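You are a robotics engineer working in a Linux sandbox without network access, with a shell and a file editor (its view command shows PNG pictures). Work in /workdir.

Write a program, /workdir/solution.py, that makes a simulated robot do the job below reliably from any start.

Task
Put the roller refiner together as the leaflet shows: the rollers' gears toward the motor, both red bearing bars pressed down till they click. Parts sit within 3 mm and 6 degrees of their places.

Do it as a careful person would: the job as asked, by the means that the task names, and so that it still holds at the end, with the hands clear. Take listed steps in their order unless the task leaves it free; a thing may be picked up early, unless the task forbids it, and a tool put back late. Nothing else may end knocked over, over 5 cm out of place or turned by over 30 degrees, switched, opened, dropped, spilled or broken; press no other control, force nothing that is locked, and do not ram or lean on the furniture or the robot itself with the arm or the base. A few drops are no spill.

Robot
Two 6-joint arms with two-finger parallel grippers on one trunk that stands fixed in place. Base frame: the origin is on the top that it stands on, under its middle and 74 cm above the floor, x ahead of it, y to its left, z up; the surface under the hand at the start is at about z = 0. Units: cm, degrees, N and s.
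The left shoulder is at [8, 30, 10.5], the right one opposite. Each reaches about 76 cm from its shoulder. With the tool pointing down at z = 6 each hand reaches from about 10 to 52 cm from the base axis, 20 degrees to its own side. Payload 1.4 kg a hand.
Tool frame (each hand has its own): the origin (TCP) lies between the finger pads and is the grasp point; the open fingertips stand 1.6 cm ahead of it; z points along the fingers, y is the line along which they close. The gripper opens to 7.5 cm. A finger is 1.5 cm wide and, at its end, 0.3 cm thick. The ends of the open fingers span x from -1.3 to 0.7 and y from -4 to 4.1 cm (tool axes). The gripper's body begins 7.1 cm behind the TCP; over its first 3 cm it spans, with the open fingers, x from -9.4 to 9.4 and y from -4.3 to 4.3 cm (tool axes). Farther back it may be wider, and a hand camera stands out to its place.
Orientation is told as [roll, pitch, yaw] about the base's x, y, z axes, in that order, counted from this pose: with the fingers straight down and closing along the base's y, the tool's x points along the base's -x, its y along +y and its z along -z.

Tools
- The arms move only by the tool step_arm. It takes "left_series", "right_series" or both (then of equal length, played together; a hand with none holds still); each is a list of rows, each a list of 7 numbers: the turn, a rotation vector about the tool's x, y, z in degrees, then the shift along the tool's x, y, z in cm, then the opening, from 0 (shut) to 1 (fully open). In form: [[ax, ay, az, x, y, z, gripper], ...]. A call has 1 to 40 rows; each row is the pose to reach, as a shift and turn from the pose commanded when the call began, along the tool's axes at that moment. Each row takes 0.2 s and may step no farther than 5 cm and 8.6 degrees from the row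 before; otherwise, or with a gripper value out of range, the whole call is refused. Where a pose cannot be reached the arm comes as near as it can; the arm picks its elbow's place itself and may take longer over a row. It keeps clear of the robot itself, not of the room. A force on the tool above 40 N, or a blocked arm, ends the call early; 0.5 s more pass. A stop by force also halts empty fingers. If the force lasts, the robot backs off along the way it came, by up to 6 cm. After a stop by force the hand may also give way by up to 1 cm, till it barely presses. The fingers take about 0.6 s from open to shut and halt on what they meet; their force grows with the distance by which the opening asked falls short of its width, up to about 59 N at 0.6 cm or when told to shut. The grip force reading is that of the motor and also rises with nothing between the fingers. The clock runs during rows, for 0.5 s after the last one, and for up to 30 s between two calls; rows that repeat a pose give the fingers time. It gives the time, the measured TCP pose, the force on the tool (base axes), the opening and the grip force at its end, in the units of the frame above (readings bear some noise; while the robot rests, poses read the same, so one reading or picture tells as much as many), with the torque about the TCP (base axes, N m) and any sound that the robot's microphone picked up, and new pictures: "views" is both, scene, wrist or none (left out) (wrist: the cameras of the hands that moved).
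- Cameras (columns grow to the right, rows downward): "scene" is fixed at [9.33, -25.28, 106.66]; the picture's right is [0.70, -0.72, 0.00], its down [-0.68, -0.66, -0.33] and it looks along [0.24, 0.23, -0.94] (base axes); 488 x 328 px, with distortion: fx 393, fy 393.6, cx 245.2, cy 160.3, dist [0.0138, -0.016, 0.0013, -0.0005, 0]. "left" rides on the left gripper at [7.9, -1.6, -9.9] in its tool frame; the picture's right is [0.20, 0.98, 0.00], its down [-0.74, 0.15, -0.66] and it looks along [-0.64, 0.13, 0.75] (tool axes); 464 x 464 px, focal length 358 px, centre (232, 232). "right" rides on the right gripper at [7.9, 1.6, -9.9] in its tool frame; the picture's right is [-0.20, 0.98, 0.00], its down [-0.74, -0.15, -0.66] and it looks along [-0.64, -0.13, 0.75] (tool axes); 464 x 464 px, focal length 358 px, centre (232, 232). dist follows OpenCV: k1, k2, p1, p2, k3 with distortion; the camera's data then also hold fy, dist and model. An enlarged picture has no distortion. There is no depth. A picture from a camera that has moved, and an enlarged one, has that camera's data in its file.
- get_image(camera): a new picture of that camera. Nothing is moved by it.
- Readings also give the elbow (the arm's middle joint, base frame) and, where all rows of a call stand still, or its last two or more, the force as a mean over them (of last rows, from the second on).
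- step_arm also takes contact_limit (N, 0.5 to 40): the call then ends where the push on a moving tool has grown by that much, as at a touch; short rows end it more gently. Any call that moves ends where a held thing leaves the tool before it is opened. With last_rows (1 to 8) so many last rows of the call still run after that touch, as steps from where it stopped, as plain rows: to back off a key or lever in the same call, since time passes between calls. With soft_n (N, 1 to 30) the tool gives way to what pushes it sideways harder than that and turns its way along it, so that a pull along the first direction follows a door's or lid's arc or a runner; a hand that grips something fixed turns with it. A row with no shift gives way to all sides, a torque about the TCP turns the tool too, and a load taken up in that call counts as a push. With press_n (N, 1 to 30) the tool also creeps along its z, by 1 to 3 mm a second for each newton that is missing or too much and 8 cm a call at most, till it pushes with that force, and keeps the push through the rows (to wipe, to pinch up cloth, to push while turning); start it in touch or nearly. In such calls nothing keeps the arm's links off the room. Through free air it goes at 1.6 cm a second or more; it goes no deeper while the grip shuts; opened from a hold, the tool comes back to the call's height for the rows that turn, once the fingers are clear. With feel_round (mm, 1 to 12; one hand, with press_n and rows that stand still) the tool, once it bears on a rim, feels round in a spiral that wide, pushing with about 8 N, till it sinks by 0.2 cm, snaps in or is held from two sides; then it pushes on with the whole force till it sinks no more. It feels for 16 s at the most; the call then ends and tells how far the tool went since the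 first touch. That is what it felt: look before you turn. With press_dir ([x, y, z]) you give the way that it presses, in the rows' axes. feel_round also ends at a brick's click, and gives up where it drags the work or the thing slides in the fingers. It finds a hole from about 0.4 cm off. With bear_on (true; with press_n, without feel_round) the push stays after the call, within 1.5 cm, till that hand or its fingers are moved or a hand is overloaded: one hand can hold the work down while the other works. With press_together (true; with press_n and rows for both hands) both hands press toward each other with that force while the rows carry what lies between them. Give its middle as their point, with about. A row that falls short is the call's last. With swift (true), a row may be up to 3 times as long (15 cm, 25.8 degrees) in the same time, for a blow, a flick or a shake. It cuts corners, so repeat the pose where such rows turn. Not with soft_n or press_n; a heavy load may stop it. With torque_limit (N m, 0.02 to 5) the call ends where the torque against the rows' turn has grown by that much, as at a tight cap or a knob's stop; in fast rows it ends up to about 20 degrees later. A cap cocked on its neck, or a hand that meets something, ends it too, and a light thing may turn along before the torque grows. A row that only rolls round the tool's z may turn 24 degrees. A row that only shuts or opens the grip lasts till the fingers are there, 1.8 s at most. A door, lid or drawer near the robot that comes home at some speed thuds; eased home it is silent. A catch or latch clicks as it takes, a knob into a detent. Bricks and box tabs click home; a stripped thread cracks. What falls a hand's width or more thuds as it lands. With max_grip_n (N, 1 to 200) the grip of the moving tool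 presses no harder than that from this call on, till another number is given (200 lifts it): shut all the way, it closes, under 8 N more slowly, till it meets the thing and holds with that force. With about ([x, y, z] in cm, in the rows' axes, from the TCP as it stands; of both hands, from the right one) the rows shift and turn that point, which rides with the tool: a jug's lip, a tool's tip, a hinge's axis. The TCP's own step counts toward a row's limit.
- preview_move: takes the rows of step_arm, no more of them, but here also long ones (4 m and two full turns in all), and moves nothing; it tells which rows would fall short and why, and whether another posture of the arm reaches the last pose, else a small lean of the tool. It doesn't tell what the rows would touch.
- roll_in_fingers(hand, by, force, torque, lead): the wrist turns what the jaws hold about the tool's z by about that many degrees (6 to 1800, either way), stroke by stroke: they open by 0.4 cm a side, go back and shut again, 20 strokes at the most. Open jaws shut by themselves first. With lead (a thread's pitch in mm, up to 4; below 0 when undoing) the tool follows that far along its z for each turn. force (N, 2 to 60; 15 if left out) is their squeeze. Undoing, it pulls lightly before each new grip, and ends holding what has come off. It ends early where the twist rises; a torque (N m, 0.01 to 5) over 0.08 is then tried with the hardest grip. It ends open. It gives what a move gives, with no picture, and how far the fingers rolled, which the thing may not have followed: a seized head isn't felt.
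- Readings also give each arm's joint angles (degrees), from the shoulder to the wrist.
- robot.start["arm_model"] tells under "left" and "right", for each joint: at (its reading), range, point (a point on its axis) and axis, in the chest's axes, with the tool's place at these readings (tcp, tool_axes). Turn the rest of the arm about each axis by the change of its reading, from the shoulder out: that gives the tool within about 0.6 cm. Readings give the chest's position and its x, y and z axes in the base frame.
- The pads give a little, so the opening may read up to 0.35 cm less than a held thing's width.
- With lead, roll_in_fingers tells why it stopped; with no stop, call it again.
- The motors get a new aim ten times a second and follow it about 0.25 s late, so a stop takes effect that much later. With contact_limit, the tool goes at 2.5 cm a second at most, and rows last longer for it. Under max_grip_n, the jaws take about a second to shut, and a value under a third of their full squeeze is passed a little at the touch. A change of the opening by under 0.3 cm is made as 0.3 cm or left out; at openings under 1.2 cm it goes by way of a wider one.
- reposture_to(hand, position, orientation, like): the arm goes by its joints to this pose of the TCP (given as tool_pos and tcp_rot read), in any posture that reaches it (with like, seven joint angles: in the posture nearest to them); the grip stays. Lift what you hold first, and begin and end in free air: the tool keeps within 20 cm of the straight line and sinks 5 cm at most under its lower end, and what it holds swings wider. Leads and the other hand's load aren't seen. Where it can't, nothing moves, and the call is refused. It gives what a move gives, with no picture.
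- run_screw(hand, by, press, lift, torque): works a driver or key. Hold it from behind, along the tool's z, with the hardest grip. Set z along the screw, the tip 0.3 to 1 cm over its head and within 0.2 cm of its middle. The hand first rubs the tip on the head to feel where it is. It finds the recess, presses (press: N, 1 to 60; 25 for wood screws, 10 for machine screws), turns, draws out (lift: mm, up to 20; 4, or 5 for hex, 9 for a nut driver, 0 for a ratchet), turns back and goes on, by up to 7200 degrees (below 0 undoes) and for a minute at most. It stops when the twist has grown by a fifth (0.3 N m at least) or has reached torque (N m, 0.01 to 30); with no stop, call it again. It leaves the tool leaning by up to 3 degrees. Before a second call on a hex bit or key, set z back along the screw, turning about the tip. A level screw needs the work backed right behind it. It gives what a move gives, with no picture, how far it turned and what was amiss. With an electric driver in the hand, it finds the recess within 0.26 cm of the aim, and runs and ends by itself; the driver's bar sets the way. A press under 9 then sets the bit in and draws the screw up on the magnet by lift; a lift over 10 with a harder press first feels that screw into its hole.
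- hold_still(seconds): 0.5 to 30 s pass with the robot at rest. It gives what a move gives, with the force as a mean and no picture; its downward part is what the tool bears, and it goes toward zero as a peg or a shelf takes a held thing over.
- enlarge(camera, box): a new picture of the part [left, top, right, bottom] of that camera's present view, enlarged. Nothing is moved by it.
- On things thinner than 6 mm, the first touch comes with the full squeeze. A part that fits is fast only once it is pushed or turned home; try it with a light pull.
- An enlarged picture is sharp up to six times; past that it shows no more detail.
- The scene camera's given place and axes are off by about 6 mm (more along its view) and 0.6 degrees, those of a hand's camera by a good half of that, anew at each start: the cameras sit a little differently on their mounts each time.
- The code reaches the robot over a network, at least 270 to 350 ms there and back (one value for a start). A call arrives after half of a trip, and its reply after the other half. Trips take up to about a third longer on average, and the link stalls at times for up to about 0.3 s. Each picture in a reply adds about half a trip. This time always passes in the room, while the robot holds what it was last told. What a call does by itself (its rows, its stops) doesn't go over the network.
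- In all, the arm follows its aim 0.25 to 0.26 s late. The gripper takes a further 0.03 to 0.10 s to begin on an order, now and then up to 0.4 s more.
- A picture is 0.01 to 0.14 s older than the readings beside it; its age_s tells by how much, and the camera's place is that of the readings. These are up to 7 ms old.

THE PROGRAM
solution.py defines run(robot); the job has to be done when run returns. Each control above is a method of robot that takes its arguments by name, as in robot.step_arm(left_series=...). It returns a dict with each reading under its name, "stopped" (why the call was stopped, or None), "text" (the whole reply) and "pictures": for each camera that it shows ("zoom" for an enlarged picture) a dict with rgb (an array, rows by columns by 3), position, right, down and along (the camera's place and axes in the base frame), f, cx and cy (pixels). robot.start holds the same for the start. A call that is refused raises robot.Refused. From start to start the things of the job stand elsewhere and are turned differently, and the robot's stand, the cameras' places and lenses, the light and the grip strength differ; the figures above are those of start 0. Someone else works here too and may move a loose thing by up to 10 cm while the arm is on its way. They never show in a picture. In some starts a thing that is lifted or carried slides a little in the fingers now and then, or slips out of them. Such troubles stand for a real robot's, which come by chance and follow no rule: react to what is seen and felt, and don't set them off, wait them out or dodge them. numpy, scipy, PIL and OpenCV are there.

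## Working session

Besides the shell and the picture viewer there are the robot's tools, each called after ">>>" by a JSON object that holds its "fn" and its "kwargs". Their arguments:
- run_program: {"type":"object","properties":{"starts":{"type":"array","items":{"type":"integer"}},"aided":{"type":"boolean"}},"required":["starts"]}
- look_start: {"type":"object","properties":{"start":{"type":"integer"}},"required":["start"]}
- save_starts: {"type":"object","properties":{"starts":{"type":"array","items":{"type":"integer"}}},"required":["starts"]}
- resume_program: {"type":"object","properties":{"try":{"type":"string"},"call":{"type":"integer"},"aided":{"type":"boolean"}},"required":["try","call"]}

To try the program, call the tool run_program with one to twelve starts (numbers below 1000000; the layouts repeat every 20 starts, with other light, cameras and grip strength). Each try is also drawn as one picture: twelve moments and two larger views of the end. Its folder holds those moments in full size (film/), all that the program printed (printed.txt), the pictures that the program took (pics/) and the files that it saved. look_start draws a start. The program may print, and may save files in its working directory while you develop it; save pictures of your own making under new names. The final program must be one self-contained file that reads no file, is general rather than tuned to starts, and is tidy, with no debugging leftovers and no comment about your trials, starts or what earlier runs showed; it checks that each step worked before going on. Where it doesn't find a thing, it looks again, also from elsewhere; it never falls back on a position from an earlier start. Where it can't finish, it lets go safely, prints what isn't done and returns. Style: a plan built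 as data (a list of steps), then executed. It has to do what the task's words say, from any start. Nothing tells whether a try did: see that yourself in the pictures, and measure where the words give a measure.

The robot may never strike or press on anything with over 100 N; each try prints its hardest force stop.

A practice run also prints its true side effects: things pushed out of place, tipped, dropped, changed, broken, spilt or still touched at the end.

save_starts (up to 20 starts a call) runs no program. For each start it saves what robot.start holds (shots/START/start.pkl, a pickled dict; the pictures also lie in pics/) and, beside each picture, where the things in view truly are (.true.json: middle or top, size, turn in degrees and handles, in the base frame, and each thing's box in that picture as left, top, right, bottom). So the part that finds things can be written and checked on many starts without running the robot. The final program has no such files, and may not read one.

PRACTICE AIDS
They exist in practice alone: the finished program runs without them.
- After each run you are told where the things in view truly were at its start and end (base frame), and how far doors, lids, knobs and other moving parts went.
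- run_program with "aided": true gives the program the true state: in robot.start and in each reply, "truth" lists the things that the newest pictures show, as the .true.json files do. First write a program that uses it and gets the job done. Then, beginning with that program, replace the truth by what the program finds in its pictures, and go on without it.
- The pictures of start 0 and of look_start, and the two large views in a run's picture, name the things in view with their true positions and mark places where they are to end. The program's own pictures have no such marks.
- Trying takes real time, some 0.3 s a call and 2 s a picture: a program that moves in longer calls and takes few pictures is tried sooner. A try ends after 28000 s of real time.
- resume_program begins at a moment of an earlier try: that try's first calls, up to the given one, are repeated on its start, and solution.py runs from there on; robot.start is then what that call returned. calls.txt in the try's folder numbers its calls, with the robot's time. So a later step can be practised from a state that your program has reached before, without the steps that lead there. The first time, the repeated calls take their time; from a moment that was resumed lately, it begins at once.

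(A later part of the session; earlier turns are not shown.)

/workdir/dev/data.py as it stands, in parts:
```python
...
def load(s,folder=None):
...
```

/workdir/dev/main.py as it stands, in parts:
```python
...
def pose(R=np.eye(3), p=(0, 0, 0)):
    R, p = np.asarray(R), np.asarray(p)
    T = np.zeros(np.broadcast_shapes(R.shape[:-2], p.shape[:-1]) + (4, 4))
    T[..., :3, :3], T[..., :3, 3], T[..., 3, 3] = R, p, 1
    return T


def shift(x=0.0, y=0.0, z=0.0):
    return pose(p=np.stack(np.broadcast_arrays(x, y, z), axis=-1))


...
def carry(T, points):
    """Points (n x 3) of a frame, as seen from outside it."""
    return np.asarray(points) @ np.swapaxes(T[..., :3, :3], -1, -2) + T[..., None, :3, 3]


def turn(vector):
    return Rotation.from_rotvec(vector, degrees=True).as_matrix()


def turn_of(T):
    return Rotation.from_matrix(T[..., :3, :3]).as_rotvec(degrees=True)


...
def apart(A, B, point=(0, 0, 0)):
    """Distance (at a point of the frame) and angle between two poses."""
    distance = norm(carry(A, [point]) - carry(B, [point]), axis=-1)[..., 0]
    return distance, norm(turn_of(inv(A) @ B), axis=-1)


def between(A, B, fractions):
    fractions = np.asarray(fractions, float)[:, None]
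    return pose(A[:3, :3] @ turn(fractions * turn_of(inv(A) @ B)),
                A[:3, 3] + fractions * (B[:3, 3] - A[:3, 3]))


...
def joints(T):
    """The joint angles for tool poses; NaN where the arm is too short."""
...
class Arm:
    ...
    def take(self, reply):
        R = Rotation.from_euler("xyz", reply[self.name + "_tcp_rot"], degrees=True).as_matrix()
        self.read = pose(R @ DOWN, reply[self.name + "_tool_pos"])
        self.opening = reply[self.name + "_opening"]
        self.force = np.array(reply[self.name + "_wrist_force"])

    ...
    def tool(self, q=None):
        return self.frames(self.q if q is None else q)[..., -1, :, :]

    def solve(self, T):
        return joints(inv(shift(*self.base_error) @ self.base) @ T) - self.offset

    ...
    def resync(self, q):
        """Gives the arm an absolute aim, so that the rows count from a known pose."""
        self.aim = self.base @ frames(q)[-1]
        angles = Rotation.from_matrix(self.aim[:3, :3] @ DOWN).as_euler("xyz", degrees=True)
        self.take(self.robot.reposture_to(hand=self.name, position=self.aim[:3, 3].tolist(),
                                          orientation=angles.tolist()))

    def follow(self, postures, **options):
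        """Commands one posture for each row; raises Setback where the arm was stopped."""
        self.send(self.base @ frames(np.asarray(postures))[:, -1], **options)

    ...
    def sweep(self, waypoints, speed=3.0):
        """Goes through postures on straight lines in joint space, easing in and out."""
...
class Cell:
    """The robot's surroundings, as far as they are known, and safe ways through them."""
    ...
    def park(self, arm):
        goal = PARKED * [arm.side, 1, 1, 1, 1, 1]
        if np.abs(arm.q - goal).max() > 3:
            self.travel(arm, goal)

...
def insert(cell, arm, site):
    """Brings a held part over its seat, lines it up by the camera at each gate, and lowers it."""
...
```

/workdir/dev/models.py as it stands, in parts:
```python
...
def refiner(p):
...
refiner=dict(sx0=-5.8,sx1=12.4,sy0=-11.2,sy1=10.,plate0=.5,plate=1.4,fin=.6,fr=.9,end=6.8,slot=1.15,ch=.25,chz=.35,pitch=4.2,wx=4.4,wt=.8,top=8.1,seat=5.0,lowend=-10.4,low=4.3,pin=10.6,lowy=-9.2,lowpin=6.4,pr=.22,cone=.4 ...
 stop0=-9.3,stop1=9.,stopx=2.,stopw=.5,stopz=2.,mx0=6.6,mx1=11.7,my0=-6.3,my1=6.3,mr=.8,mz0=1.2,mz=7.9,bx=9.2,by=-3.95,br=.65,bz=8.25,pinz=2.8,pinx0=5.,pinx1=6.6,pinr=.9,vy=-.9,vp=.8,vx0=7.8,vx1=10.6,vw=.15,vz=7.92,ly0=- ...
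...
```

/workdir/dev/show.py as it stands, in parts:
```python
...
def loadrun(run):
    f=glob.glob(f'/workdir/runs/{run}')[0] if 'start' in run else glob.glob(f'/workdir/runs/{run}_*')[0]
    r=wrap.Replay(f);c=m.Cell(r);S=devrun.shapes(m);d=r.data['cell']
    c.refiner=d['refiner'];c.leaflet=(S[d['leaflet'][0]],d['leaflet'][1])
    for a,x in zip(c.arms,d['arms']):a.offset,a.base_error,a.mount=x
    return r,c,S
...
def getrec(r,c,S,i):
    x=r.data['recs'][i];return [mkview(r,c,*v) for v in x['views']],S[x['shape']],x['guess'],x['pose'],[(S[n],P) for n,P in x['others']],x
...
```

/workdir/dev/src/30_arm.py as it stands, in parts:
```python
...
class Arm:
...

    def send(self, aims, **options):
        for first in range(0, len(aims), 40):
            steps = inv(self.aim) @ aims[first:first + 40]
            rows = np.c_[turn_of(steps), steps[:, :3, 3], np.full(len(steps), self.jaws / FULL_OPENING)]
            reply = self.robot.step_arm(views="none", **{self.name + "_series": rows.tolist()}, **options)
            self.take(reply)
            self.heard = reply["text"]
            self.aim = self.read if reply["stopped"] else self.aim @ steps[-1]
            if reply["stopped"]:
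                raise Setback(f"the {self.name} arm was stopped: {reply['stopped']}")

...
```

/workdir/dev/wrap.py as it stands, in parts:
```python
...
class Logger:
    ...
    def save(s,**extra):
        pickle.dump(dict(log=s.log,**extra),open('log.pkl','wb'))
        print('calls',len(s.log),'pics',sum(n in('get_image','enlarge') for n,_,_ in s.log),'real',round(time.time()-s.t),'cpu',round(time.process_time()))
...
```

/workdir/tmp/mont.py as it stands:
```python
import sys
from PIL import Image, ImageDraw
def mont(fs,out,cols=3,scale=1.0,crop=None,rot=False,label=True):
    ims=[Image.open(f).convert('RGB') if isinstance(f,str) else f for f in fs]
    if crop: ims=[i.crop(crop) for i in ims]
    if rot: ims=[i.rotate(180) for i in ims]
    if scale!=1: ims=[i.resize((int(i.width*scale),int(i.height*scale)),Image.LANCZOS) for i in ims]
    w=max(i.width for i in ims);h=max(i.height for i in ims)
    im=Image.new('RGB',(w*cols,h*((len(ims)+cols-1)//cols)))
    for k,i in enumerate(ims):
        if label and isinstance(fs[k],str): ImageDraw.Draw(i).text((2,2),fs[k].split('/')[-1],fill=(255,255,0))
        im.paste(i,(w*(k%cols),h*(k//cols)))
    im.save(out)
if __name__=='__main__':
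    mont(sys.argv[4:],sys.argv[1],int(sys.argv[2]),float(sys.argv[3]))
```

View /workdir/tmp/m0.png

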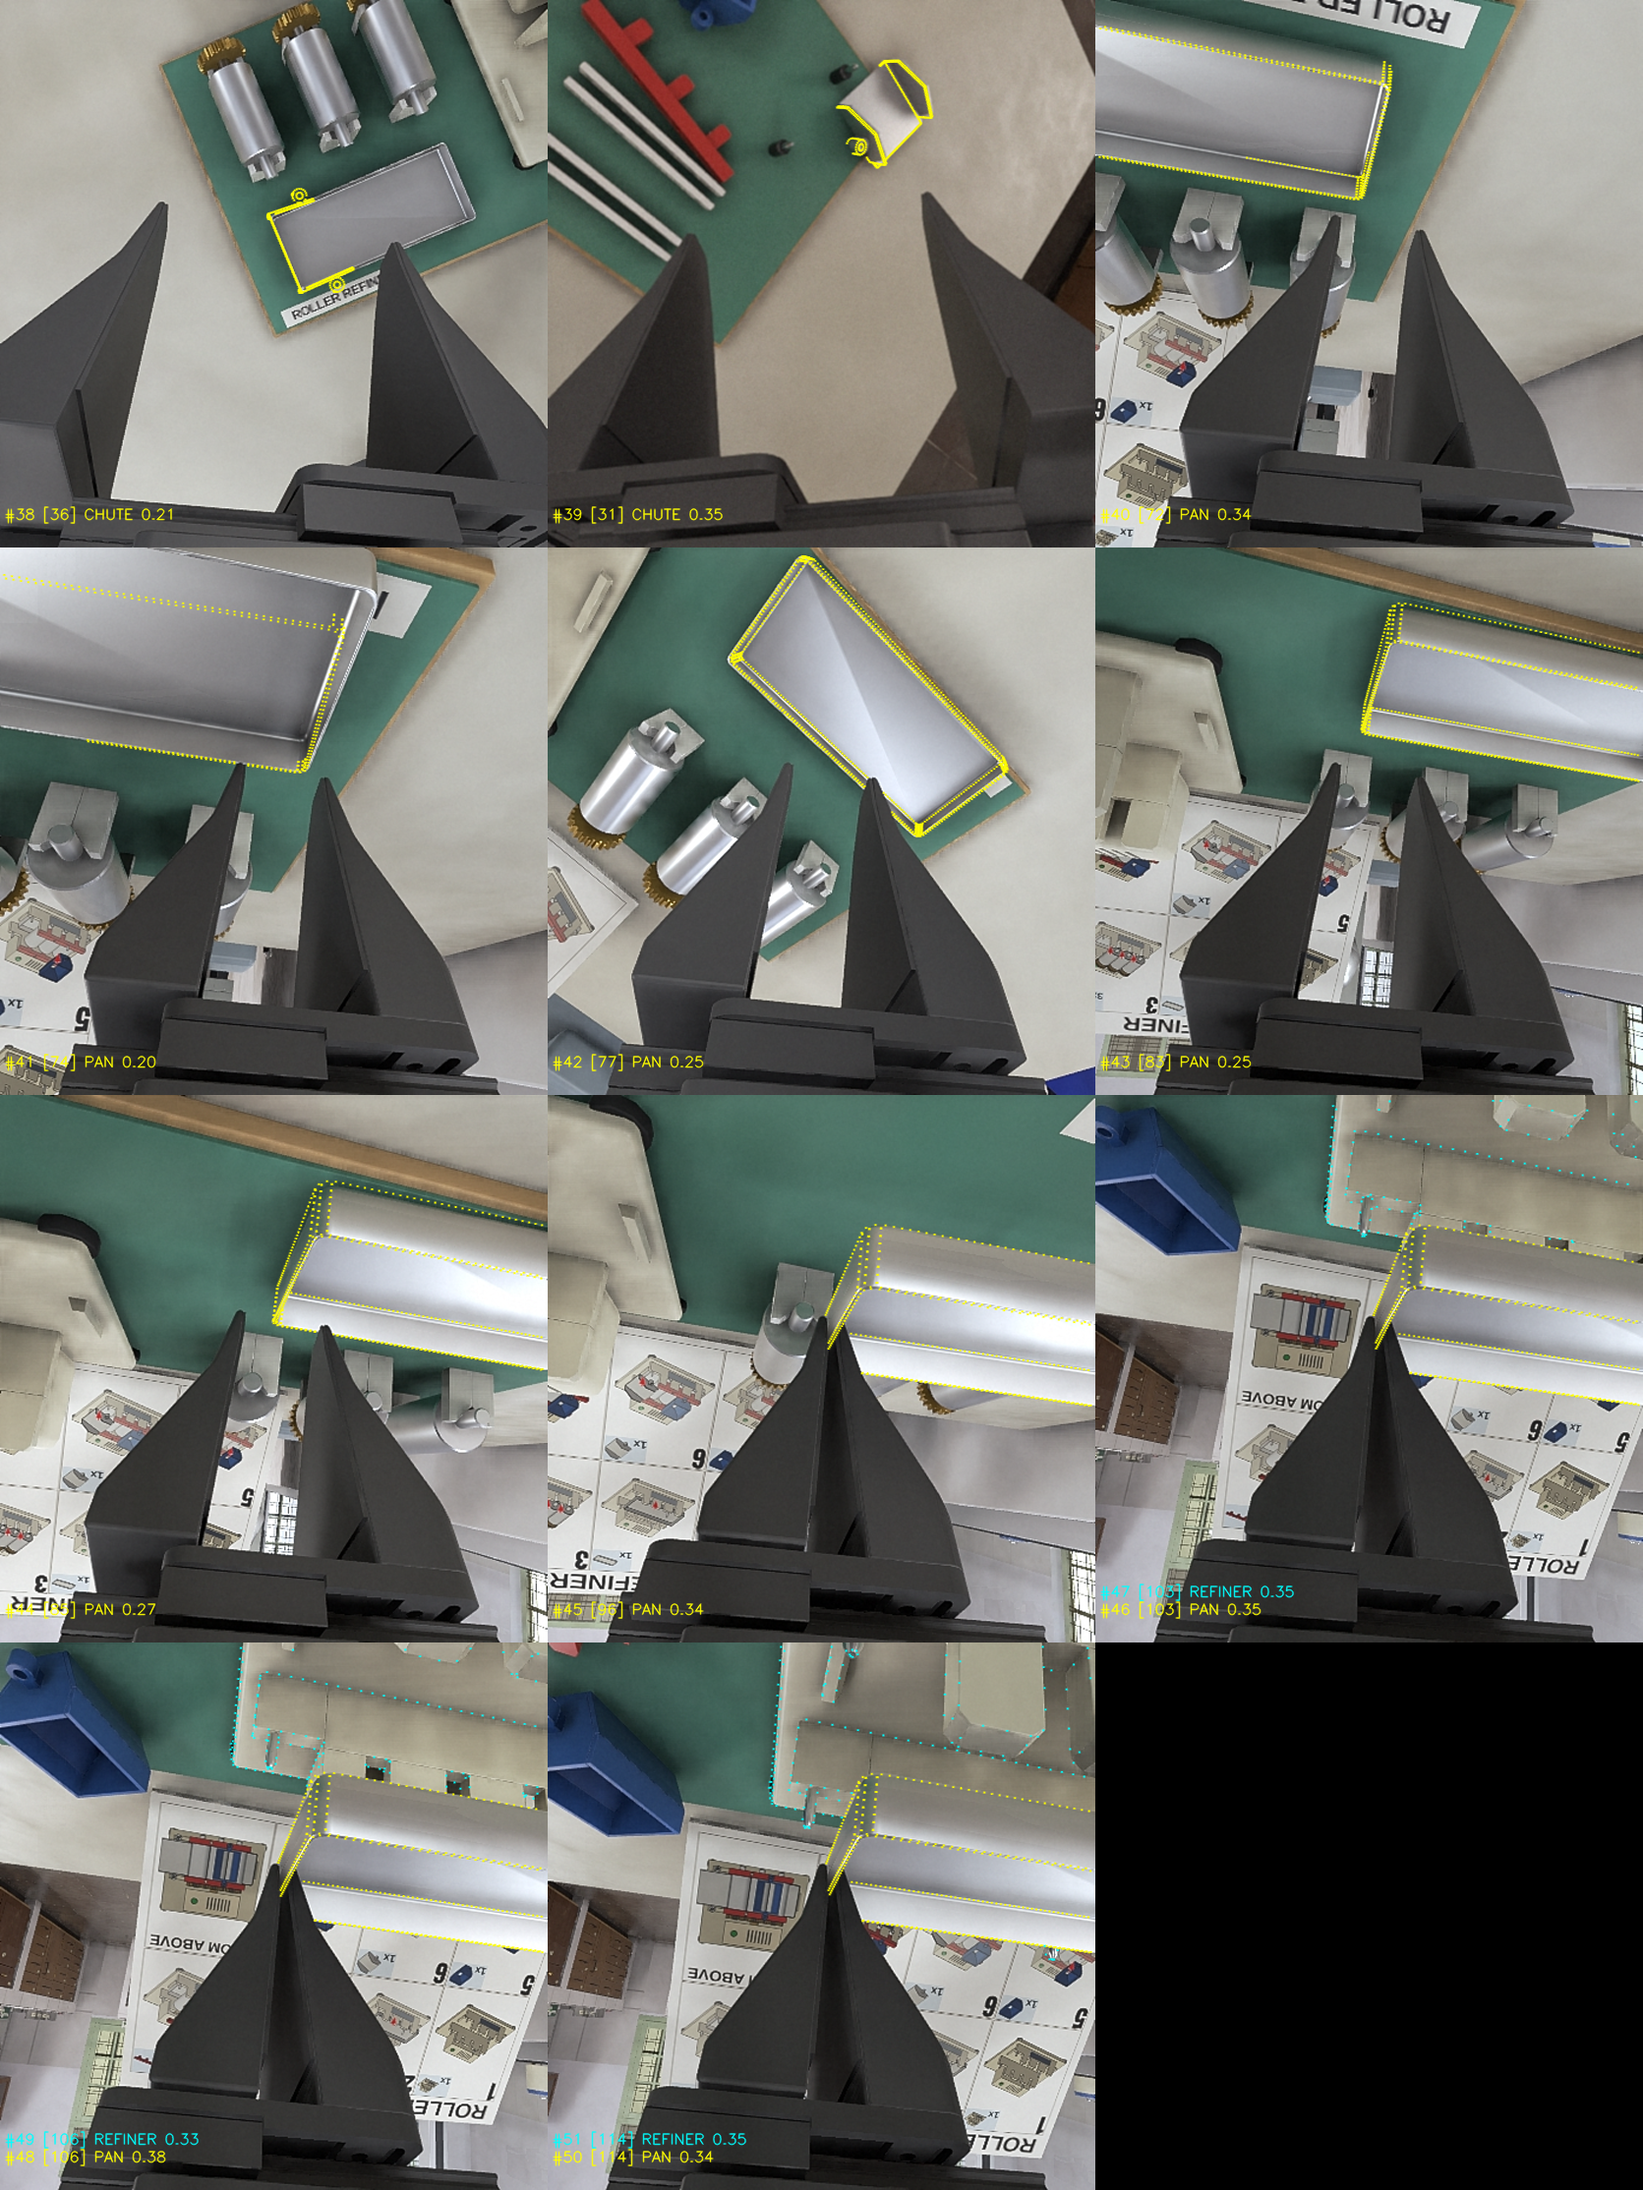

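```bash
cd /workdir; cat > tmp/a.py <<'E'
from show import *
r,c,S=loadrun('014')
print(c.refiner[:3,3],m.turn_of(c.refiner))
for i in range(40,52):
    V,sh,G,P,O,x=getrec(r,c,S,i);tr=r.log[V[0].index][2]['truth']
    n='drip pan' if x['shape']=='PAN' else 'roller refiner'
    t=[t for t in tr if t['name']==n]
    print(i,x['shape'],m.carry(P,[sh.middle])[0],m.Rotation.from_matrix(P[:3,:3]).as_euler('xyz',degrees=True),t and {k:t[0][k] for k in t[0] if k!='name'})
# joint response
a=c.arms[0];aim=None
for i,(n,k,rep) in enumerate(r.log):
    if isinstance(rep,tuple) or i==0:continue
    if n=='reposture_to' and k['hand']=='left':aim=m.pose(m.Rotation.from_euler('xyz',k['orientation'],degrees=True).as_matrix()@m.DOWN,k['position']);a.take(rep)
    if n=='step_arm' and 'left_series' in k:
        R=np.array(k['left_series'][-1]);old=m.joints(m.inv(a.base)@aim);q0=a.q;aim=aim@m.pose(m.turn(R[:3]),R[3:6]);a.take(rep);cmd=m.joints(m.inv(a.base)@aim)
        if i>=83:print(i,len(k['left_series']),'dcmd',cmd-old,'dq',a.q-q0,'lag',cmd-a.q)
print(a.q,r.log[119][2]['text'])
E
./py tmp/a.py
```

```text
[35.33 -1.48  0.9 ] [0.  0.  0.1]
40 PAN [30.87 23.21  1.13] [-2.3  -0.67 90.19] {'centre': [30.3, 23.0, 1.7], 'size': [17.0, 7.4, 1.6], 'yaw': -90.0, 'tilt': 0, 'foot_top_z': [0.9, 2.5]}
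41 PAN [30.16 24.39 -0.14] [ 0.53 -3.35 96.09] {'centre': [27.5, 24.1, 1.7], 'size': [17.0, 7.4, 1.6], 'yaw': -88.0, 'tilt': 0, 'foot_top_z': [0.9, 2.5]}
42 PAN [27.31 24.09  1.58] [ 0.96 -1.06 92.16] {'centre': [27.5, 24.1, 1.7], 'size': [17.0, 7.4, 1.6], 'yaw': -88.0, 'tilt': 0, 'foot_top_z': [0.9, 2.5]}
43 PAN [27.45 23.94  1.99] [  0.02   0.73 -86.6 ] {'centre': [27.5, 24.1, 1.7], 'size': [17.0, 7.4, 1.6], 'yaw': -88.0, 'tilt': 0, 'foot_top_z': [0.9, 2.5]}
44 PAN [27.4  23.98  2.02] [ -0.64   0.95 -86.  ] {'centre': [27.5, 24.1, 1.7], 'size': [17.0, 7.4, 1.6], 'yaw': -88.0, 'tilt': 0, 'foot_top_z': [0.9, 2.5]}
45 PAN [27.78 24.07  7.74] [ -0.48   0.66 -85.48] {'centre': [27.1, 24.0, 7.7], 'size': [17.0, 7.4, 1.6], 'yaw': -86.0, 'tilt': 1, 'foot_top_z': [6.8, 8.5]}
46 PAN [35.35 -1.53 13.4 ] [  0.2    0.01 -88.92] {'centre': [34.2, -1.8, 13.1], 'size': [17.0, 7.4, 1.6], 'yaw': -90.0, 'tilt': 0, 'foot_top_z': [12.2, 13.9]}
47 REFINER [38.4  -2.04  6.97] [0.14 0.9  1.03] {'centre': [38.1, -2.1, 6.2], 'size': [21.8, 18.8, 10.6], 'yaw': -90.0, 'tilt': 0, 'foot_top_z': [0.9, 11.5]}
48 PAN [35.25 -1.54 14.44] [ -0.99   0.2  -89.26] {'centre': [34.0, -1.8, 14.2], 'size': [17.0, 7.4, 1.6], 'yaw': -91.0, 'tilt': 2, 'foot_top_z': [13.3, 15.1]}
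49 REFINER [38.9  -1.95  6.61] [-0.19  0.31  0.24] {'centre': [38.1, -2.1, 6.2], 'size': [21.8, 18.8, 10.6], 'yaw': -90.0, 'tilt': 0, 'foot_top_z': [0.9, 11.5]}
50 PAN [35.83 -1.41 10.82] [ -0.17  -0.28 -89.31] {'centre': [34.7, -1.6, 10.6], 'size': [17.0, 7.4, 1.6], 'yaw': -91.0, 'tilt': 1, 'foot_top_z': [9.7, 11.5]}
51 REFINER [38.82 -2.07  6.66] [ 0.12  0.09 -0.23] {'centre': [38.1, -2.1, 6.2], 'size': [21.8, 18.8, 10.6], 'yaw': -90.0, 'tilt': 0, 'foot_top_z': [0.9, 11.5]}
84 10 dcmd [  5.81   6.13   5.92 -14.63   1.48   4.98] dq [  5.91   5.42   6.02 -14.99   1.41   5.77] lag [-0.11  0.41  0.51 -0.48 -0.12 -0.33]
86 2 dcmd [ 0.28  0.77 -1.89  1.47  0.06 -0.54] dq [ 0.09  1.01 -0.88  0.81 -0.09 -0.82] lag [ 0.08  0.18 -0.5   0.17  0.04 -0.05]
87 2 dcmd [ 0.19 -0.39  1.28 -0.89 -0.1  -0.2 ] dq [ 0.04 -0.02  0.11 -0.24 -0.22 -0.48] lag [ 0.24 -0.19  0.67 -0.49  0.15  0.23]
88 2 dcmd [ 0.16 -0.21  0.16 -0.    0.27  0.56] dq [ 0.25 -0.29  0.64 -0.31  0.2   0.77] lag [ 0.14 -0.12  0.19 -0.18  0.22  0.02]
89 2 dcmd [-0.27  0.37 -1.17  0.66  0.07 -0.28] dq [-0.24  0.06 -0.42  0.41  0.08 -0.14] lag [ 0.11  0.2  -0.56  0.07  0.21 -0.12]
90 2 dcmd [ 0.18  0.01 -0.06 -0.35 -0.18 -0.07] dq [ 0.13  0.19 -0.27 -0.17 -0.09 -0.2 ] lag [ 0.15  0.02 -0.35 -0.11  0.11  0.02]
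91 3 dcmd [ 1.17  1.31  1.8  -2.96  0.65  1.3 ] dq [ 1.05  0.79  1.17 -2.76  0.27  0.96] lag [ 0.27  0.55  0.27 -0.3   0.49  0.36]
92 3 dcmd [ 1.12  1.98  0.94 -2.92  0.71  1.34] dq [ 1.34  2.06  0.85 -2.77  0.95  1.43] lag [ 0.06  0.47  0.37 -0.46  0.25  0.27]
93 3 dcmd [ 0.55  1.13  0.7  -2.28  0.08  0.67] dq [ 0.57  1.23  0.65 -2.03  0.23  0.62] lag [ 0.04  0.36  0.42 -0.71  0.1   0.32]
94 3 dcmd [-0.  0.  0.  0. -0. -0.] dq [-0.02 -0.08  0.25 -0.39 -0.18  0.42] lag [ 0.06  0.44  0.18 -0.32  0.27 -0.1 ]
95 10 dcmd [  0.05  -4.77 -12.96  17.03  -0.16   0.12] dq [ -0.    -3.82 -11.82  16.23   0.43  -0.18] lag [ 0.11 -0.51 -0.96  0.48 -0.32  0.2 ]
97 13 dcmd [-18.78  59.47 -83.58  30.8   -5.07 -14.93] dq [-18.42  58.01 -83.06  30.3   -4.38 -14.78] lag [-0.26  0.96 -1.48  0.98 -1.01  0.05]
98 2 dcmd [ 0.11  0.36 -0.96  0.48 -0.32  0.32] dq [-0.02  0.85 -1.55  0.7  -0.37  0.01] lag [-0.13  0.47 -0.89  0.75 -0.96  0.36]
99 2 dcmd [-0.24  0.1   1.39  0.27 -0.64  0.04] dq [-0.13  0.25  0.65  0.89 -0.63  0.05] lag [-0.24  0.32 -0.15  0.14 -0.97  0.35]
100 3 dcmd [-0.11 -0.97 -1.32 -1.46 -0.01 -0.16] dq [-0.26  0.18 -1.91 -0.63 -0.27 -0.11] lag [-0.08 -0.83  0.44 -0.69 -0.72  0.3 ]
101 2 dcmd [ 0.28 -0.32  0.74  0.85  1.07  0.15] dq [0.11 0.05 0.32 0.42 0.67 0.17] lag [ 0.08 -1.2   0.86 -0.27 -0.32  0.28]
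102 2 dcmd [ 0.05 -0.37  1.01 -0.83 -0.82 -0.05] dq [ 0.07 -0.5   1.61 -0.89 -0.38 -0.18] lag [ 0.06 -1.07  0.26 -0.2  -0.76  0.42]
104 3 dcmd [ 0.23  4.03 -7.15  5.34  1.28 -0.03] dq [ 0.12  2.41 -5.55  4.35  0.78  0.09] lag [ 0.17  0.55 -1.33  0.8  -0.26  0.3 ]
105 3 dcmd [ 0.11  0.23 -1.64  1.06  0.06 -0.12] dq [ 0.05  0.71 -2.72  1.62  0.23  0.04] lag [ 0.22  0.07 -0.25  0.23 -0.43  0.14]
107 2 dcmd [ 0.48 -3.38  5.57 -4.44 -0.38  1.29] dq [ 0.5  -1.74  5.04 -3.78 -0.09  1.09] lag [ 0.2  -1.57  0.28 -0.43 -0.72  0.35]
108 2 dcmd [-0.31 -0.13  0.02 -0.22  0.33  0.07] dq [-0.07 -0.72  0.52 -0.6   0.1  -0.05] lag [-0.03 -0.98 -0.21 -0.05 -0.49  0.47]
109 7 dcmd [ 0.29 -2.93 12.38 -9.34 -0.29  0.12] dq [ 0.28 -2.59 11.91 -9.07 -0.02  0.04] lag [-0.02 -1.33  0.25 -0.32 -0.76  0.55]
110 2 dcmd [-0.23 -0.22  0.47 -0.28 -0.04  0.09] dq [-0.1  -0.84  1.3  -0.9   0.04  0.28] lag [-0.15 -0.71 -0.58  0.3  -0.84  0.35]
111 2 dcmd [-0.12  1.27 -0.5   0.56 -0.08 -0.41] dq [-0.17  0.01  0.2   0.15 -0.1  -0.05] lag [-0.11  0.55 -1.29  0.71 -0.82 -0.01]
112 2 dcmd [ 0.13  0.48 -0.95  0.47  0.35 -0.15] dq [ 0.03  0.87 -1.86  1.02 -0.02 -0.07] lag [-0.01  0.15 -0.37  0.16 -0.45 -0.09]
113 2 dcmd [ 0.01 -1.27  0.62 -0.41  0.04 -0.08] dq [ 0.03 -0.11  0.16 -0.11  0.1  -0.47] lag [-0.02 -1.    0.08 -0.13 -0.51  0.3 ]
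115 2 dcmd [-0.45 -0.27  0.59 -0.29 -0.46  0.72] dq [-0.27 -0.32  1.2  -0.74 -0.02  0.56] lag [-0.2  -0.96 -0.52  0.31 -0.95  0.45]
116 2 dcmd [-0.11  1.17 -0.49  0.32 -0.13  0.09] dq [-0.1   0.11 -0.14  0.17 -0.08  0.03] lag [-0.21  0.1  -0.86  0.46 -1.    0.51]
117 2 dcmd [ 0.29 -1.17 -0.39  0.21 -0.    0.2 ] dq [ 0.09 -0.15 -0.78  0.54 -0.25  0.1 ] lag [-0.01 -0.92 -0.48  0.14 -0.76  0.61]
118 2 dcmd [-0.47  1.15  0.27 -0.05  0.37 -0.57] dq [-0.32 -0.02  0.11 -0.11  0.13 -0.01] lag [-0.16  0.24 -0.32  0.19 -0.52  0.06]
119 2 dcmd [ 0.43  0.03 -0.04  0.01  0.2   0.35] dq [ 0.12  0.02  0.06 -0.04 -0.03 -0.08] lag [ 0.15  0.26 -0.42  0.24 -0.29  0.49]
120 10 dcmd [ -2.64   0.09  12.05 -10.81  -0.87  -2.62] dq [-1.94 -2.83  9.07 -7.96 -4.04 -0.15] lag [-0.55  3.18  2.56 -2.61  2.88 -1.98]
[-60.8   35.08  64.49  57.37 -28.56 -55.08] time: 279.6
left_tool_pos: [34.66, -10.42, 12.59]
left_tcp_rot: [-5.1, -31.7, 2.2]
left_wrist_force: [0.7, -2.3, -0.2]
left_moment: [-0.08, 0.01, -0.05]
left_opening: 0.21
left_grasp_force: 58.5
left_joint angles: [58.8, 38.0, 0.0, 55.3, 65.4, 114.5, 54.9]
left_elbow: [15.38, 14.41, 31.3]
right_tool_pos: [25.68, -43.87, 27.14]
right_tcp_rot: [-0.1, -40.2, -34.6]
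right_wrist_force: [0.8, -1.5, -0.1]
right_moment: [0.0, 0.01, 0.02]
right_opening: 7.49
right_grasp_force: 0.1
right_joint angles: [-35.3, -24.9, 0.0, 95.3, 69.4, 89.7, -0.5]
right_elbow: [-1.5, -24.69, 34.41]
left joints allow a turn about the tool's z of: [180.0, -60.0]
chest position: [-0.01, -0.0, 10.49]
chest axes: [[1.0, 0.0, 0.0], [0.0, 1.0, 0.0], [0.0, 0.0, 1.0]]
```

```bash
cd /workdir; cat > solution.py <<'E'
import sys;sys.path.insert(0,'/workdir/dev')
import main as m, numpy as np, wrap
def run(robot):
    r=wrap.Logger(robot);c=m.Cell(r);a=c.arms[0];out=[];rng=np.random.default_rng(1)
    try:
        for b in c.arms:b.resync(b.solve(m.shift(z=2)@b.tool()));c.park(b)
        q=np.array([-60.,25,65,60,-28,-55]);a.sweep([q]);cmd=q.copy()
        for k in range(44):
            s=[.3,.3,1,.3,.3,2.5][k%6]
            cmd=cmd+rng.normal(size=6)*s-(cmd-q)*.1*s
            a.follow([cmd,cmd]);row=[cmd.copy(),a.q]
            for t in(.5,.5,2):a.take(r.hold_still(seconds=t));row.append(a.q)
            out.append(row)
    finally:r.save(out=np.array(out))
E
```

```text
(no output)
```

>>> {"fn": "run_program", "kwargs": {"starts": [0,1,2], "aided": true}}

```text
start 0: the program crashed; ended at 49 s after 26 calls; force stops 0; side effects: none; picture: runs/015_start0/film.png
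truly, at the start (base frame, cm): drip pan middle [30.3, 23.0, 1.7], turned -90.0 degrees; refiner roller middle [42.6, 16.0, 4.0], turned -90.0 degrees; refiner roller middle [42.6, 23.0, 4.0], turned -90.0 degrees; refiner roller middle [42.6, 30.0, 4.0], turned -90.0 degrees; feed hopper middle [45.2, -21.7, 3.0], turned -66.0 degrees; take-off chute middle [49.5, -39.2, 1.7], turned 82.0 degrees; bearing bar middle [36.3, -25.3, 1.5], turned -99.0 degrees; bearing bar middle [15.2, -9.2, 0.6], turned -123.0 degrees; roller refiner middle [38.1, -2.1, 6.2], turned -90.0 degrees; roller kit board middle [37.5, -2.5, 2.2], turned -90.0 degrees; refiner leaflet middle [65.5, 1.2, 13.3], turned -93.0 degrees
truly, at the end (base frame, cm): drip pan middle [30.3, 23.0, 1.7], turned -90.0 degrees; refiner roller middle [42.6, 16.0, 4.0], turned -90.0 degrees; refiner roller middle [42.6, 23.0, 4.0], turned -90.0 degrees; refiner roller middle [42.6, 30.0, 4.0], turned -90.0 degrees; feed hopper middle [45.2, -21.7, 3.0], turned -66.0 degrees; take-off chute middle [49.5, -39.2, 1.7], turned 82.0 degrees; bearing bar middle [36.3, -25.3, 1.5], turned -99.0 degrees; bearing bar middle [15.2, -9.2, 0.6], turned -123.0 degrees; roller refiner middle [38.1, -2.1, 6.2], turned -90.0 degrees; roller kit board middle [37.5, -2.5, 2.2], turned -90.0 degrees; refiner leaflet middle [65.5, 1.2, 13.3], turned -93.0 degrees
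calls 27 pics 0 real 40 cpu 1
Traceback (most recent call last):
  File "solution.py", line 11, in run
    a.follow([cmd,cmd]);row=[cmd.copy(),a.q]
    ~~~~~~~~^^^^^^^^^^^
  File "/workdir/dev/main.py", line 480, in follow
    self.send(self.base @ frames(np.asarray(postures))[:, -1], **options)
    ~~~~~~~~~^^^^^^^^^^^^^^^^^^^^^^^^^^^^^^^^^^^^^^^^^^^^^^^^^^^^^^^^^^^^
  File "/workdir/dev/main.py", line 486, in send
    reply = self.robot.step_arm(views="none", **{self.name + "_series": rows.tolist()}, **options)
  File "/workdir/dev/wrap.py", line 8, in call
    try:r=f(**k)
          ~^^^^^
Refused: row 1 steps farther than a row can; nothing moved

start 1: the program crashed; ended at 51 s after 26 calls; force stops 0; side effects: none; picture: runs/015_start1/film.png
truly, at the start (base frame, cm): drip pan middle [21.1, 12.7, 1.4], turned -92.0 degrees; refiner roller middle [42.6, 6.0, 4.0], turned -90.0 degrees; refiner roller middle [42.6, 13.0, 4.0], turned -90.0 degrees; refiner roller middle [42.6, 20.0, 4.0], turned -90.0 degrees; feed hopper middle [54.4, -29.5, 2.2], turned 0.0 degrees; take-off chute middle [45.3, -50.6, 1.6], turned -37.0 degrees; bearing bar middle [32.5, -36.5, 2.4], turned -90.0 degrees; bearing bar middle [21.5, -43.1, 1.2], turned -126.0 degrees; roller refiner middle [38.1, -12.1, 6.2], turned -90.0 degrees; roller kit board middle [37.5, -12.5, 2.2], turned -90.0 degrees
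truly, at the end (base frame, cm): drip pan middle [21.1, 12.7, 1.4], turned -92.0 degrees; refiner roller middle [42.6, 6.0, 4.0], turned -90.0 degrees; refiner roller middle [42.6, 20.0, 4.0], turned -90.0 degrees; feed hopper middle [54.4, -29.5, 2.2], turned 0.0 degrees; take-off chute middle [45.3, -50.6, 1.6], turned -37.0 degrees; bearing bar middle [32.5, -36.5, 2.4], turned -90.0 degrees; bearing bar middle [21.5, -43.1, 1.2], turned -126.0 degrees; roller refiner middle [38.1, -12.1, 6.2], turned -90.0 degrees; roller kit board middle [37.5, -12.5, 2.2], turned -90.0 degrees; refiner leaflet middle [68.3, -16.0, 13.3], turned -91.0 degrees
calls 27 pics 0 real 36 cpu 1
Traceback (most recent call last):
  File "solution.py", line 11, in run
    a.follow([cmd,cmd]);row=[cmd.copy(),a.q]
    ~~~~~~~~^^^^^^^^^^^
  File "/workdir/dev/main.py", line 480, in follow
    self.send(self.base @ frames(np.asarray(postures))[:, -1], **options)
    ~~~~~~~~~^^^^^^^^^^^^^^^^^^^^^^^^^^^^^^^^^^^^^^^^^^^^^^^^^^^^^^^^^^^^
  File "/workdir/dev/main.py", line 486, in send
    reply = self.robot.step_arm(views="none", **{self.name + "_series": rows.tolist()}, **options)
  File "/workdir/dev/wrap.py", line 8, in call
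    try:r=f(**k)
          ~^^^^^
Refused: row 1 steps farther than a row can; nothing moved

start 2: the program crashed; ended at 47 s after 26 calls; force stops 0; side effects: none; picture: runs/015_start2/film.png
truly, at the start (base frame, cm): drip pan middle [19.3, 10.0, 1.7], turned -136.0 degrees; refiner roller middle [37.6, 6.0, 4.0], turned -90.0 degrees; refiner roller middle [37.6, 13.0, 4.0], turned -90.0 degrees; refiner roller middle [37.6, 20.0, 4.0], turned -90.0 degrees; feed hopper middle [36.1, -33.5, 3.0], turned 16.0 degrees; take-off chute middle [46.1, -48.7, 1.6], turned -31.0 degrees; bearing bar middle [31.6, -50.2, 1.6], turned 27.0 degrees; bearing bar middle [18.5, -39.8, 1.5], turned -78.0 degrees; roller refiner middle [33.1, -12.1, 6.2], turned -90.0 degrees; refiner leaflet middle [60.3, -7.8, 13.3], turned -89.0 degrees; roller kit board middle [32.5, -12.5, 2.2], turned -90.0 degrees
truly, at the end (base frame, cm): drip pan middle [19.3, 10.0, 1.7], turned -136.0 degrees; refiner roller middle [37.6, 13.0, 4.0], turned -90.0 degrees; refiner roller middle [37.6, 20.0, 4.0], turned -90.0 degrees; feed hopper middle [36.1, -33.5, 3.0], turned 16.0 degrees; take-off chute middle [46.1, -48.7, 1.6], turned -31.0 degrees; bearing bar middle [31.6, -50.2, 1.6], turned 27.0 degrees; bearing bar middle [18.5, -39.8, 1.5], turned -78.0 degrees; roller refiner middle [33.1, -12.1, 6.2], turned -90.0 degrees; roller kit board middle [32.5, -12.5, 2.2], turned -90.0 degrees; refiner leaflet middle [60.3, -7.8, 13.3], turned -89.0 degrees
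calls 27 pics 0 real 35 cpu 1
Traceback (most recent call last):
  File "solution.py", line 11, in run
    a.follow([cmd,cmd]);row=[cmd.copy(),a.q]
    ~~~~~~~~^^^^^^^^^^^
  File "/workdir/dev/main.py", line 480, in follow
    self.send(self.base @ frames(np.asarray(postures))[:, -1], **options)
    ~~~~~~~~~^^^^^^^^^^^^^^^^^^^^^^^^^^^^^^^^^^^^^^^^^^^^^^^^^^^^^^^^^^^^
  File "/workdir/dev/main.py", line 486, in send
    reply = self.robot.step_arm(views="none", **{self.name + "_series": rows.tolist()}, **options)
  File "/workdir/dev/wrap.py", line 8, in call
    try:r=f(**k)
          ~^^^^^
Refused: row 1 steps farther than a row can; nothing moved
```

```bash
cd /workdir; python3 - <<'E'
p='dev/src/30_arm.py';s=open(p).read()
s=s.replace('''    def send(self, aims, **options):
''','''    def send(self, aims, **options):
        before = np.concatenate([[self.aim], aims[:-1]])
        counts = np.int32(np.max(np.array(apart(before, aims)) / [[4.8], [8.4]], axis=0)) + 1
        aims = np.concatenate([between(A, B, np.arange(1, n + 1) / n) for A, B, n in zip(before, aims, counts)])
''')
open(p,'w').write(s)
E
./py -c "import main"
```

```text
(no output)
```

>>> {"fn": "run_program", "kwargs": {"starts": [0,1,2], "aided": true}}

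```text
start 0: the program ran to its end; ended at 318 s after 181 calls; force stops 0; side effects: none; picture: runs/016_start0/film.png
truly, at the start (base frame, cm): drip pan middle [30.3, 23.0, 1.7], turned -90.0 degrees; refiner roller middle [42.6, 16.0, 4.0], turned -90.0 degrees; refiner roller middle [42.6, 23.0, 4.0], turned -90.0 degrees; refiner roller middle [42.6, 30.0, 4.0], turned -90.0 degrees; feed hopper middle [45.2, -21.7, 3.0], turned -66.0 degrees; take-off chute middle [49.5, -39.2, 1.7], turned 82.0 degrees; bearing bar middle [36.3, -25.3, 1.5], turned -99.0 degrees; bearing bar middle [15.2, -9.2, 0.6], turned -123.0 degrees; roller refiner middle [38.1, -2.1, 6.2], turned -90.0 degrees; roller kit board middle [37.5, -2.5, 2.2], turned -90.0 degrees; refiner leaflet middle [65.5, 1.2, 13.3], turned -93.0 degrees
truly, at the end (base frame, cm): drip pan middle [30.3, 23.0, 1.7], turned -90.0 degrees; refiner roller middle [42.6, 16.0, 4.0], turned -90.0 degrees; refiner roller middle [42.6, 23.0, 4.0], turned -90.0 degrees; refiner roller middle [42.6, 30.0, 4.0], turned -90.0 degrees; feed hopper middle [45.2, -21.7, 3.0], turned -66.0 degrees; take-off chute middle [49.5, -39.2, 1.7], turned 82.0 degrees; bearing bar middle [36.3, -25.3, 1.5], turned -99.0 degrees; bearing bar middle [15.2, -9.2, 0.6], turned -123.0 degrees; roller refiner middle [38.1, -2.1, 6.2], turned -90.0 degrees; roller kit board middle [37.5, -2.5, 2.2], turned -90.0 degrees; refiner leaflet middle [65.5, 1.2, 13.3], turned -93.0 degrees
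calls 182 pics 0 real 266 cpu 1

start 1: the program ran to its end; ended at 327 s after 181 calls; force stops 0; side effects: none; picture: runs/016_start1/film.png
truly, at the start (base frame, cm): drip pan middle [21.1, 12.7, 1.4], turned -92.0 degrees; refiner roller middle [42.6, 6.0, 4.0], turned -90.0 degrees; refiner roller middle [42.6, 13.0, 4.0], turned -90.0 degrees; refiner roller middle [42.6, 20.0, 4.0], turned -90.0 degrees; feed hopper middle [54.4, -29.5, 2.2], turned 0.0 degrees; take-off chute middle [45.3, -50.6, 1.6], turned -37.0 degrees; bearing bar middle [32.5, -36.5, 2.4], turned -90.0 degrees; bearing bar middle [21.5, -43.1, 1.2], turned -126.0 degrees; roller refiner middle [38.1, -12.1, 6.2], turned -90.0 degrees; roller kit board middle [37.5, -12.5, 2.2], turned -90.0 degrees
truly, at the end (base frame, cm): drip pan middle [21.1, 12.7, 1.4], turned -92.0 degrees; refiner roller middle [42.6, 6.0, 4.0], turned -90.0 degrees; refiner roller middle [42.6, 20.0, 4.0], turned -90.0 degrees; feed hopper middle [54.4, -29.5, 2.2], turned 0.0 degrees; take-off chute middle [45.3, -50.6, 1.6], turned -37.0 degrees; bearing bar middle [32.5, -36.5, 2.4], turned -90.0 degrees; bearing bar middle [21.5, -43.1, 1.2], turned -126.0 degrees; roller refiner middle [38.1, -12.1, 6.2], turned -90.0 degrees; roller kit board middle [37.5, -12.5, 2.2], turned -90.0 degrees; refiner leaflet middle [68.3, -16.0, 13.3], turned -91.0 degrees
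calls 182 pics 0 real 289 cpu 1

start 2: the program ran to its end; ended at 308 s after 181 calls; force stops 0; side effects: none; picture: runs/016_start2/film.png
truly, at the start (base frame, cm): drip pan middle [19.3, 10.0, 1.7], turned -136.0 degrees; refiner roller middle [37.6, 6.0, 4.0], turned -90.0 degrees; refiner roller middle [37.6, 13.0, 4.0], turned -90.0 degrees; refiner roller middle [37.6, 20.0, 4.0], turned -90.0 degrees; feed hopper middle [36.1, -33.5, 3.0], turned 16.0 degrees; take-off chute middle [46.1, -48.7, 1.6], turned -31.0 degrees; bearing bar middle [31.6, -50.2, 1.6], turned 27.0 degrees; bearing bar middle [18.5, -39.8, 1.5], turned -78.0 degrees; roller refiner middle [33.1, -12.1, 6.2], turned -90.0 degrees; refiner leaflet middle [60.3, -7.8, 13.3], turned -89.0 degrees; roller kit board middle [32.5, -12.5, 2.2], turned -90.0 degrees
truly, at the end (base frame, cm): drip pan middle [19.3, 10.0, 1.7], turned -136.0 degrees; refiner roller middle [37.6, 13.0, 4.0], turned -90.0 degrees; refiner roller middle [37.6, 20.0, 4.0], turned -90.0 degrees; feed hopper middle [36.1, -33.5, 3.0], turned 16.0 degrees; take-off chute middle [46.1, -48.7, 1.6], turned -31.0 degrees; bearing bar middle [31.6, -50.2, 1.6], turned 27.0 degrees; bearing bar middle [18.5, -39.8, 1.5], turned -78.0 degrees; roller refiner middle [33.1, -12.1, 6.2], turned -90.0 degrees; roller kit board middle [32.5, -12.5, 2.2], turned -90.0 degrees; refiner leaflet middle [60.3, -7.8, 13.3], turned -89.0 degrees
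calls 182 pics 0 real 266 cpu 1
```

```bash
cd /workdir; cat > tmp/a.py <<'E'
from data import *
import matplotlib;matplotlib.use('Agg');import matplotlib.pyplot as plt
E
./py tmp/a.py 2>&1 | tail -1; cat > tmp/a.py <<'E'
from data import *
for s in (0,1):
    O=pickle.load(open(f'runs/016_start{s}/log.pkl','rb'))['out']
    print('start',s)
    for k in range(1,20 if s==0 else 8):
        print('dcmd',O[k,0]-O[k-1,0],'dq',O[k,1]-O[k-1,4],'later',O[k,2]-O[k,1],O[k,4]-O[k,2],'lag',O[k,0]-O[k,4])
E
./py tmp/a.py
```

```text
ModuleNotFoundError: No module named 'matplotlib'
start 0
dcmd [-0.16  0.17  0.11  0.1   0.    0.16] dq [-0.05  0.29 -0.12 -0.05  0.    0.21] later [-0.04 -0.02  0.04 -0.06 -0.1   0.01] [-0.01  0.02 -0.04  0.01 -0.   -0.01] lag [-0.05  0.86 -0.56  0.18 -0.    0.05]
dcmd [-0.73 -0.2  -0.5   0.63  0.01 -0.32] dq [-0.63  0.17 -0.44  0.5   0.09 -0.18] later [0. 0. 0. 0. 0. 0.] [-0.01  0.06 -0.14  0.08 -0.01 -0.01] lag [-0.13  0.42 -0.48  0.23 -0.07 -0.08]
dcmd [-0.21 -0.08  0.01 -0.09  0.38  0.3 ] dq [-0.34 -0.07 -0.06 -0.06 -0.04  0.  ] later [ 0.   -0.01  0.03 -0.03  0.    0.  ] [-0.01 -0.02  0.05 -0.03 -0.01 -0.01] lag [ 0.01  0.43 -0.5   0.24  0.35  0.23]
dcmd [-0.78 -0.57 -0.04 -0.13  0.04  0.06] dq [-0.51 -0.   -0.14  0.02  0.23  0.17] later [0. 0. 0. 0. 0. 0.] [-0.02 -0.02  0.03  0.   -0.01 -0.02] lag [-0.24 -0.12 -0.43  0.08  0.17  0.14]
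dcmd [ 5.74 -2.67 -0.86  5.08  1.44  1.57] dq [ 5.48 -2.76  0.08  3.98  1.41  1.69] later [ 0.03 -0.03  0.01 -0.    0.01  0.03] [-0.   -0.03  0.02  0.01 -0.   -0.  ] lag [-0.    0.03 -1.41  1.17  0.19 -0.  ]
dcmd [-0.27 -0.4   0.09 -0.12 -0.43 -0.26] dq [-0.14  0.06 -0.67  0.78  0.   -0.12] later [ 0.    0.06 -0.09 -0.01  0.01 -0.06] [-0.05 -0.06  0.1  -0.08 -0.1   0.  ] lag [-0.09 -0.43 -0.66  0.36 -0.15 -0.08]
dcmd [-0.13 -0.18  0.   -0.12 -0.04 -0.2 ] dq [-0.04 -0.16  0.25 -0.21  0.09  0.1 ] later [-0.01 -0.   -0.02  0.03 -0.01 -0.01] [-0.02  0.08 -0.2   0.17 -0.06 -0.12] lag [-0.15 -0.53 -0.69  0.25 -0.22 -0.25]
dcmd [ 0.24  1.26  0.43 -1.31  0.56 -0.65] dq [ 0.05  0.07 -0.   -0.92  0.02 -0.72] later [0. 0. 0. 0. 0. 0.] [ 0.    0.04 -0.05  0.01  0.    0.  ] lag [ 0.04  0.63 -0.2  -0.15  0.33 -0.18]
dcmd [ 0.15 -0.25  0.29 -0.11 -0.44 -0.12] dq [ 0.17  0.05 -0.14  0.1  -0.1  -0.34] later [-0.04 -0.05  0.12 -0.1   0.03  0.06] [ 0.01  0.14 -0.18  0.19  0.03 -0.08] lag [ 0.04  0.24  0.3  -0.46 -0.08  0.06]
dcmd [-0.1   0.16 -0.28 -0.44  0.01 -0.16] dq [-0.06  0.07  0.06 -0.89  0.05  0.12] later [ 0.   -0.01  0.04 -0.03  0.    0.  ] [-0.   -0.05  0.12 -0.07 -0.   -0.  ] lag [ 0.01  0.39 -0.2   0.08 -0.12 -0.22]
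dcmd [-0.37  2.53 -3.96 -0.13  2.61 -0.87] dq [-0.21  2.56 -3.93 -0.18  2.23 -0.96] later [-0.02  0.05 -0.13  0.12 -0.06 -0.11] [-0.01  0.02 -0.04  0.01 -0.   -0.01] lag [-0.13  0.29 -0.05 -0.    0.32 -0.02]
dcmd [-0.35  0.23  0.21  0.18 -0.24 -0.43] dq [-0.32  0.01  0.58 -0.14  0.06 -0.29] later [-0.05 -0.03  0.02 -0.01  0.03  0.05] [-0.01  0.02 -0.04  0.01 -0.   -0.01] lag [-0.11  0.51 -0.41  0.31  0.01 -0.21]
dcmd [-0.13 -0.14  0.36 -0.04 -0.61 -0.33] dq [-0.11  0.12 -0.13  0.33 -0.49 -0.24] later [-0.01  0.02 -0.04  0.01 -0.   -0.01] [ 0.   -0.09  0.14 -0.14  0.06  0.04] lag [-0.12  0.31 -0.02  0.07 -0.17 -0.34]
dcmd [ 0.58  0.67 -0.24 -0.31  0.09  0.58] dq [ 0.24  0.13  0.07 -0.42  0.    0.07] later [-0.01  0.12 -0.18  0.15 -0.06 -0.05] [ 0.01 -0.05  0.15 -0.1   0.    0.01] lag [ 0.22  0.79 -0.29  0.12 -0.03  0.2 ]
dcmd [ 0.16  0.05  0.1  -0.16  0.21 -0.66] dq [ 0.07  0.11 -0.01 -0.03  0.06 -0.08] later [ 0.   -0.01  0.04 -0.03  0.    0.  ] [ 0.01  0.1  -0.12  0.11 -0.05 -0.03] lag [ 0.3   0.65 -0.1  -0.09  0.17 -0.35]
dcmd [-0.15 -0.01 -0.3   0.02 -0.31  0.29] dq [ 0.06  0.21 -0.06  0.03  0.05  0.02] later [ 0.01  0.02 -0.06  0.03  0.01  0.01] [ 0.02  0.07 -0.15  0.07  0.01  0.01] lag [ 0.06  0.33 -0.14 -0.2  -0.21 -0.1 ]
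dcmd [-1.21  1.47  4.17  0.3  -3.08 -3.56] dq [-0.88  1.51  3.53 -0.12 -2.79 -3.22] later [ 0.01  0.13 -0.2   0.22  0.04 -0.08] [-0.01 -0.03  0.12 -0.08 -0.01 -0.01] lag [-0.27  0.19  0.59  0.07 -0.52 -0.35]
dcmd [ 0.45 -0.1  -0.2  -0.04 -0.07  0.39] dq [ 0.28 -0.02  0.07 -0.04 -0.1   0.08] later [ 0.01 -0.02  0.04 -0.02  0.    0.01] [-0.03  0.08 -0.1   0.13 -0.06 -0.07] lag [-0.07  0.05  0.39 -0.05 -0.43  0.03]
dcmd [-0.07 -0.06 -0.2   0.05 -0.32  0.32] dq [-0.21 -0.01  0.43 -0.36 -0.59  0.14] later [ 0.01 -0.02  0.04 -0.02  0.    0.01] [-0.01 -0.02  0.05 -0.03 -0.01 -0.01] lag [ 0.08  0.04 -0.32  0.41 -0.16  0.22]
start 1
dcmd [-0.16  0.17  0.11  0.1   0.    0.16] dq [-0.11 -0.06  0.24 -0.74 -0.06  0.16] later [ 0.   -0.01  0.03 -0.03  0.    0.  ] [ 0.01  0.01  0.02  0.03  0.08 -0.04] lag [-0.14  0.54 -0.26  0.26  0.12  0.16]
dcmd [-0.73 -0.2  -0.5   0.63  0.01 -0.32] dq [-0.74  0.01 -0.38  0.93 -0.1  -0.26] later [-0.01  0.02 -0.   -0.01 -0.   -0.01] [-0.03  0.01 -0.04  0.04 -0.02 -0.03] lag [-0.09  0.3  -0.34 -0.07  0.25  0.13]
dcmd [-0.21 -0.08  0.01 -0.09  0.38  0.3 ] dq [-0.05 -0.03  0.11 -0.43  0.55  0.46] later [-0.03  0.01 -0.04  0.04 -0.02 -0.03] [-0.02  0.02 -0.05  0.04 -0.01 -0.02] lag [-0.2   0.22 -0.35  0.18  0.1   0.02]
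dcmd [-0.78 -0.57 -0.04 -0.13  0.04  0.06] dq [-0.66  0.06 -0.23  0.01  0.09  0.03] later [ 0.    0.01 -0.03  0.03  0.    0.  ] [-0.07 -0.01  0.   -0.02 -0.12 -0.02] lag [-0.25 -0.41 -0.13  0.03  0.17  0.07]
dcmd [ 5.74 -2.67 -0.86  5.08  1.44  1.57] dq [ 5.19 -2.43 -0.55  4.7   1.25  1.49] later [ 0.    0.02 -0.11  0.08  0.    0.  ] [ 0.04 -0.06  0.11 -0.11  0.03 -0.02] lag [ 0.26 -0.61 -0.45  0.44  0.34  0.17]
dcmd [-0.27 -0.4   0.09 -0.12 -0.43 -0.26] dq [-0.06 -0.27 -0.21  0.26  0.01  0.07] later [-0.    0.06 -0.11  0.1  -0.05 -0.1 ] [-0.04 -0.03  0.01 -0.03 -0.1   0.01] lag [ 0.09 -0.77 -0.05 -0.01  0.04 -0.07]
dcmd [-0.13 -0.18  0.   -0.12 -0.04 -0.2 ] dq [-0.05 -0.08 -0.1   0.02  0.1   0.03] later [ 0.    0.01 -0.04  0.03  0.    0.  ] [-0.01  0.06 -0.17  0.15 -0.06 -0.11] lag [ 0.02 -0.93  0.25 -0.34 -0.05 -0.2 ]
```

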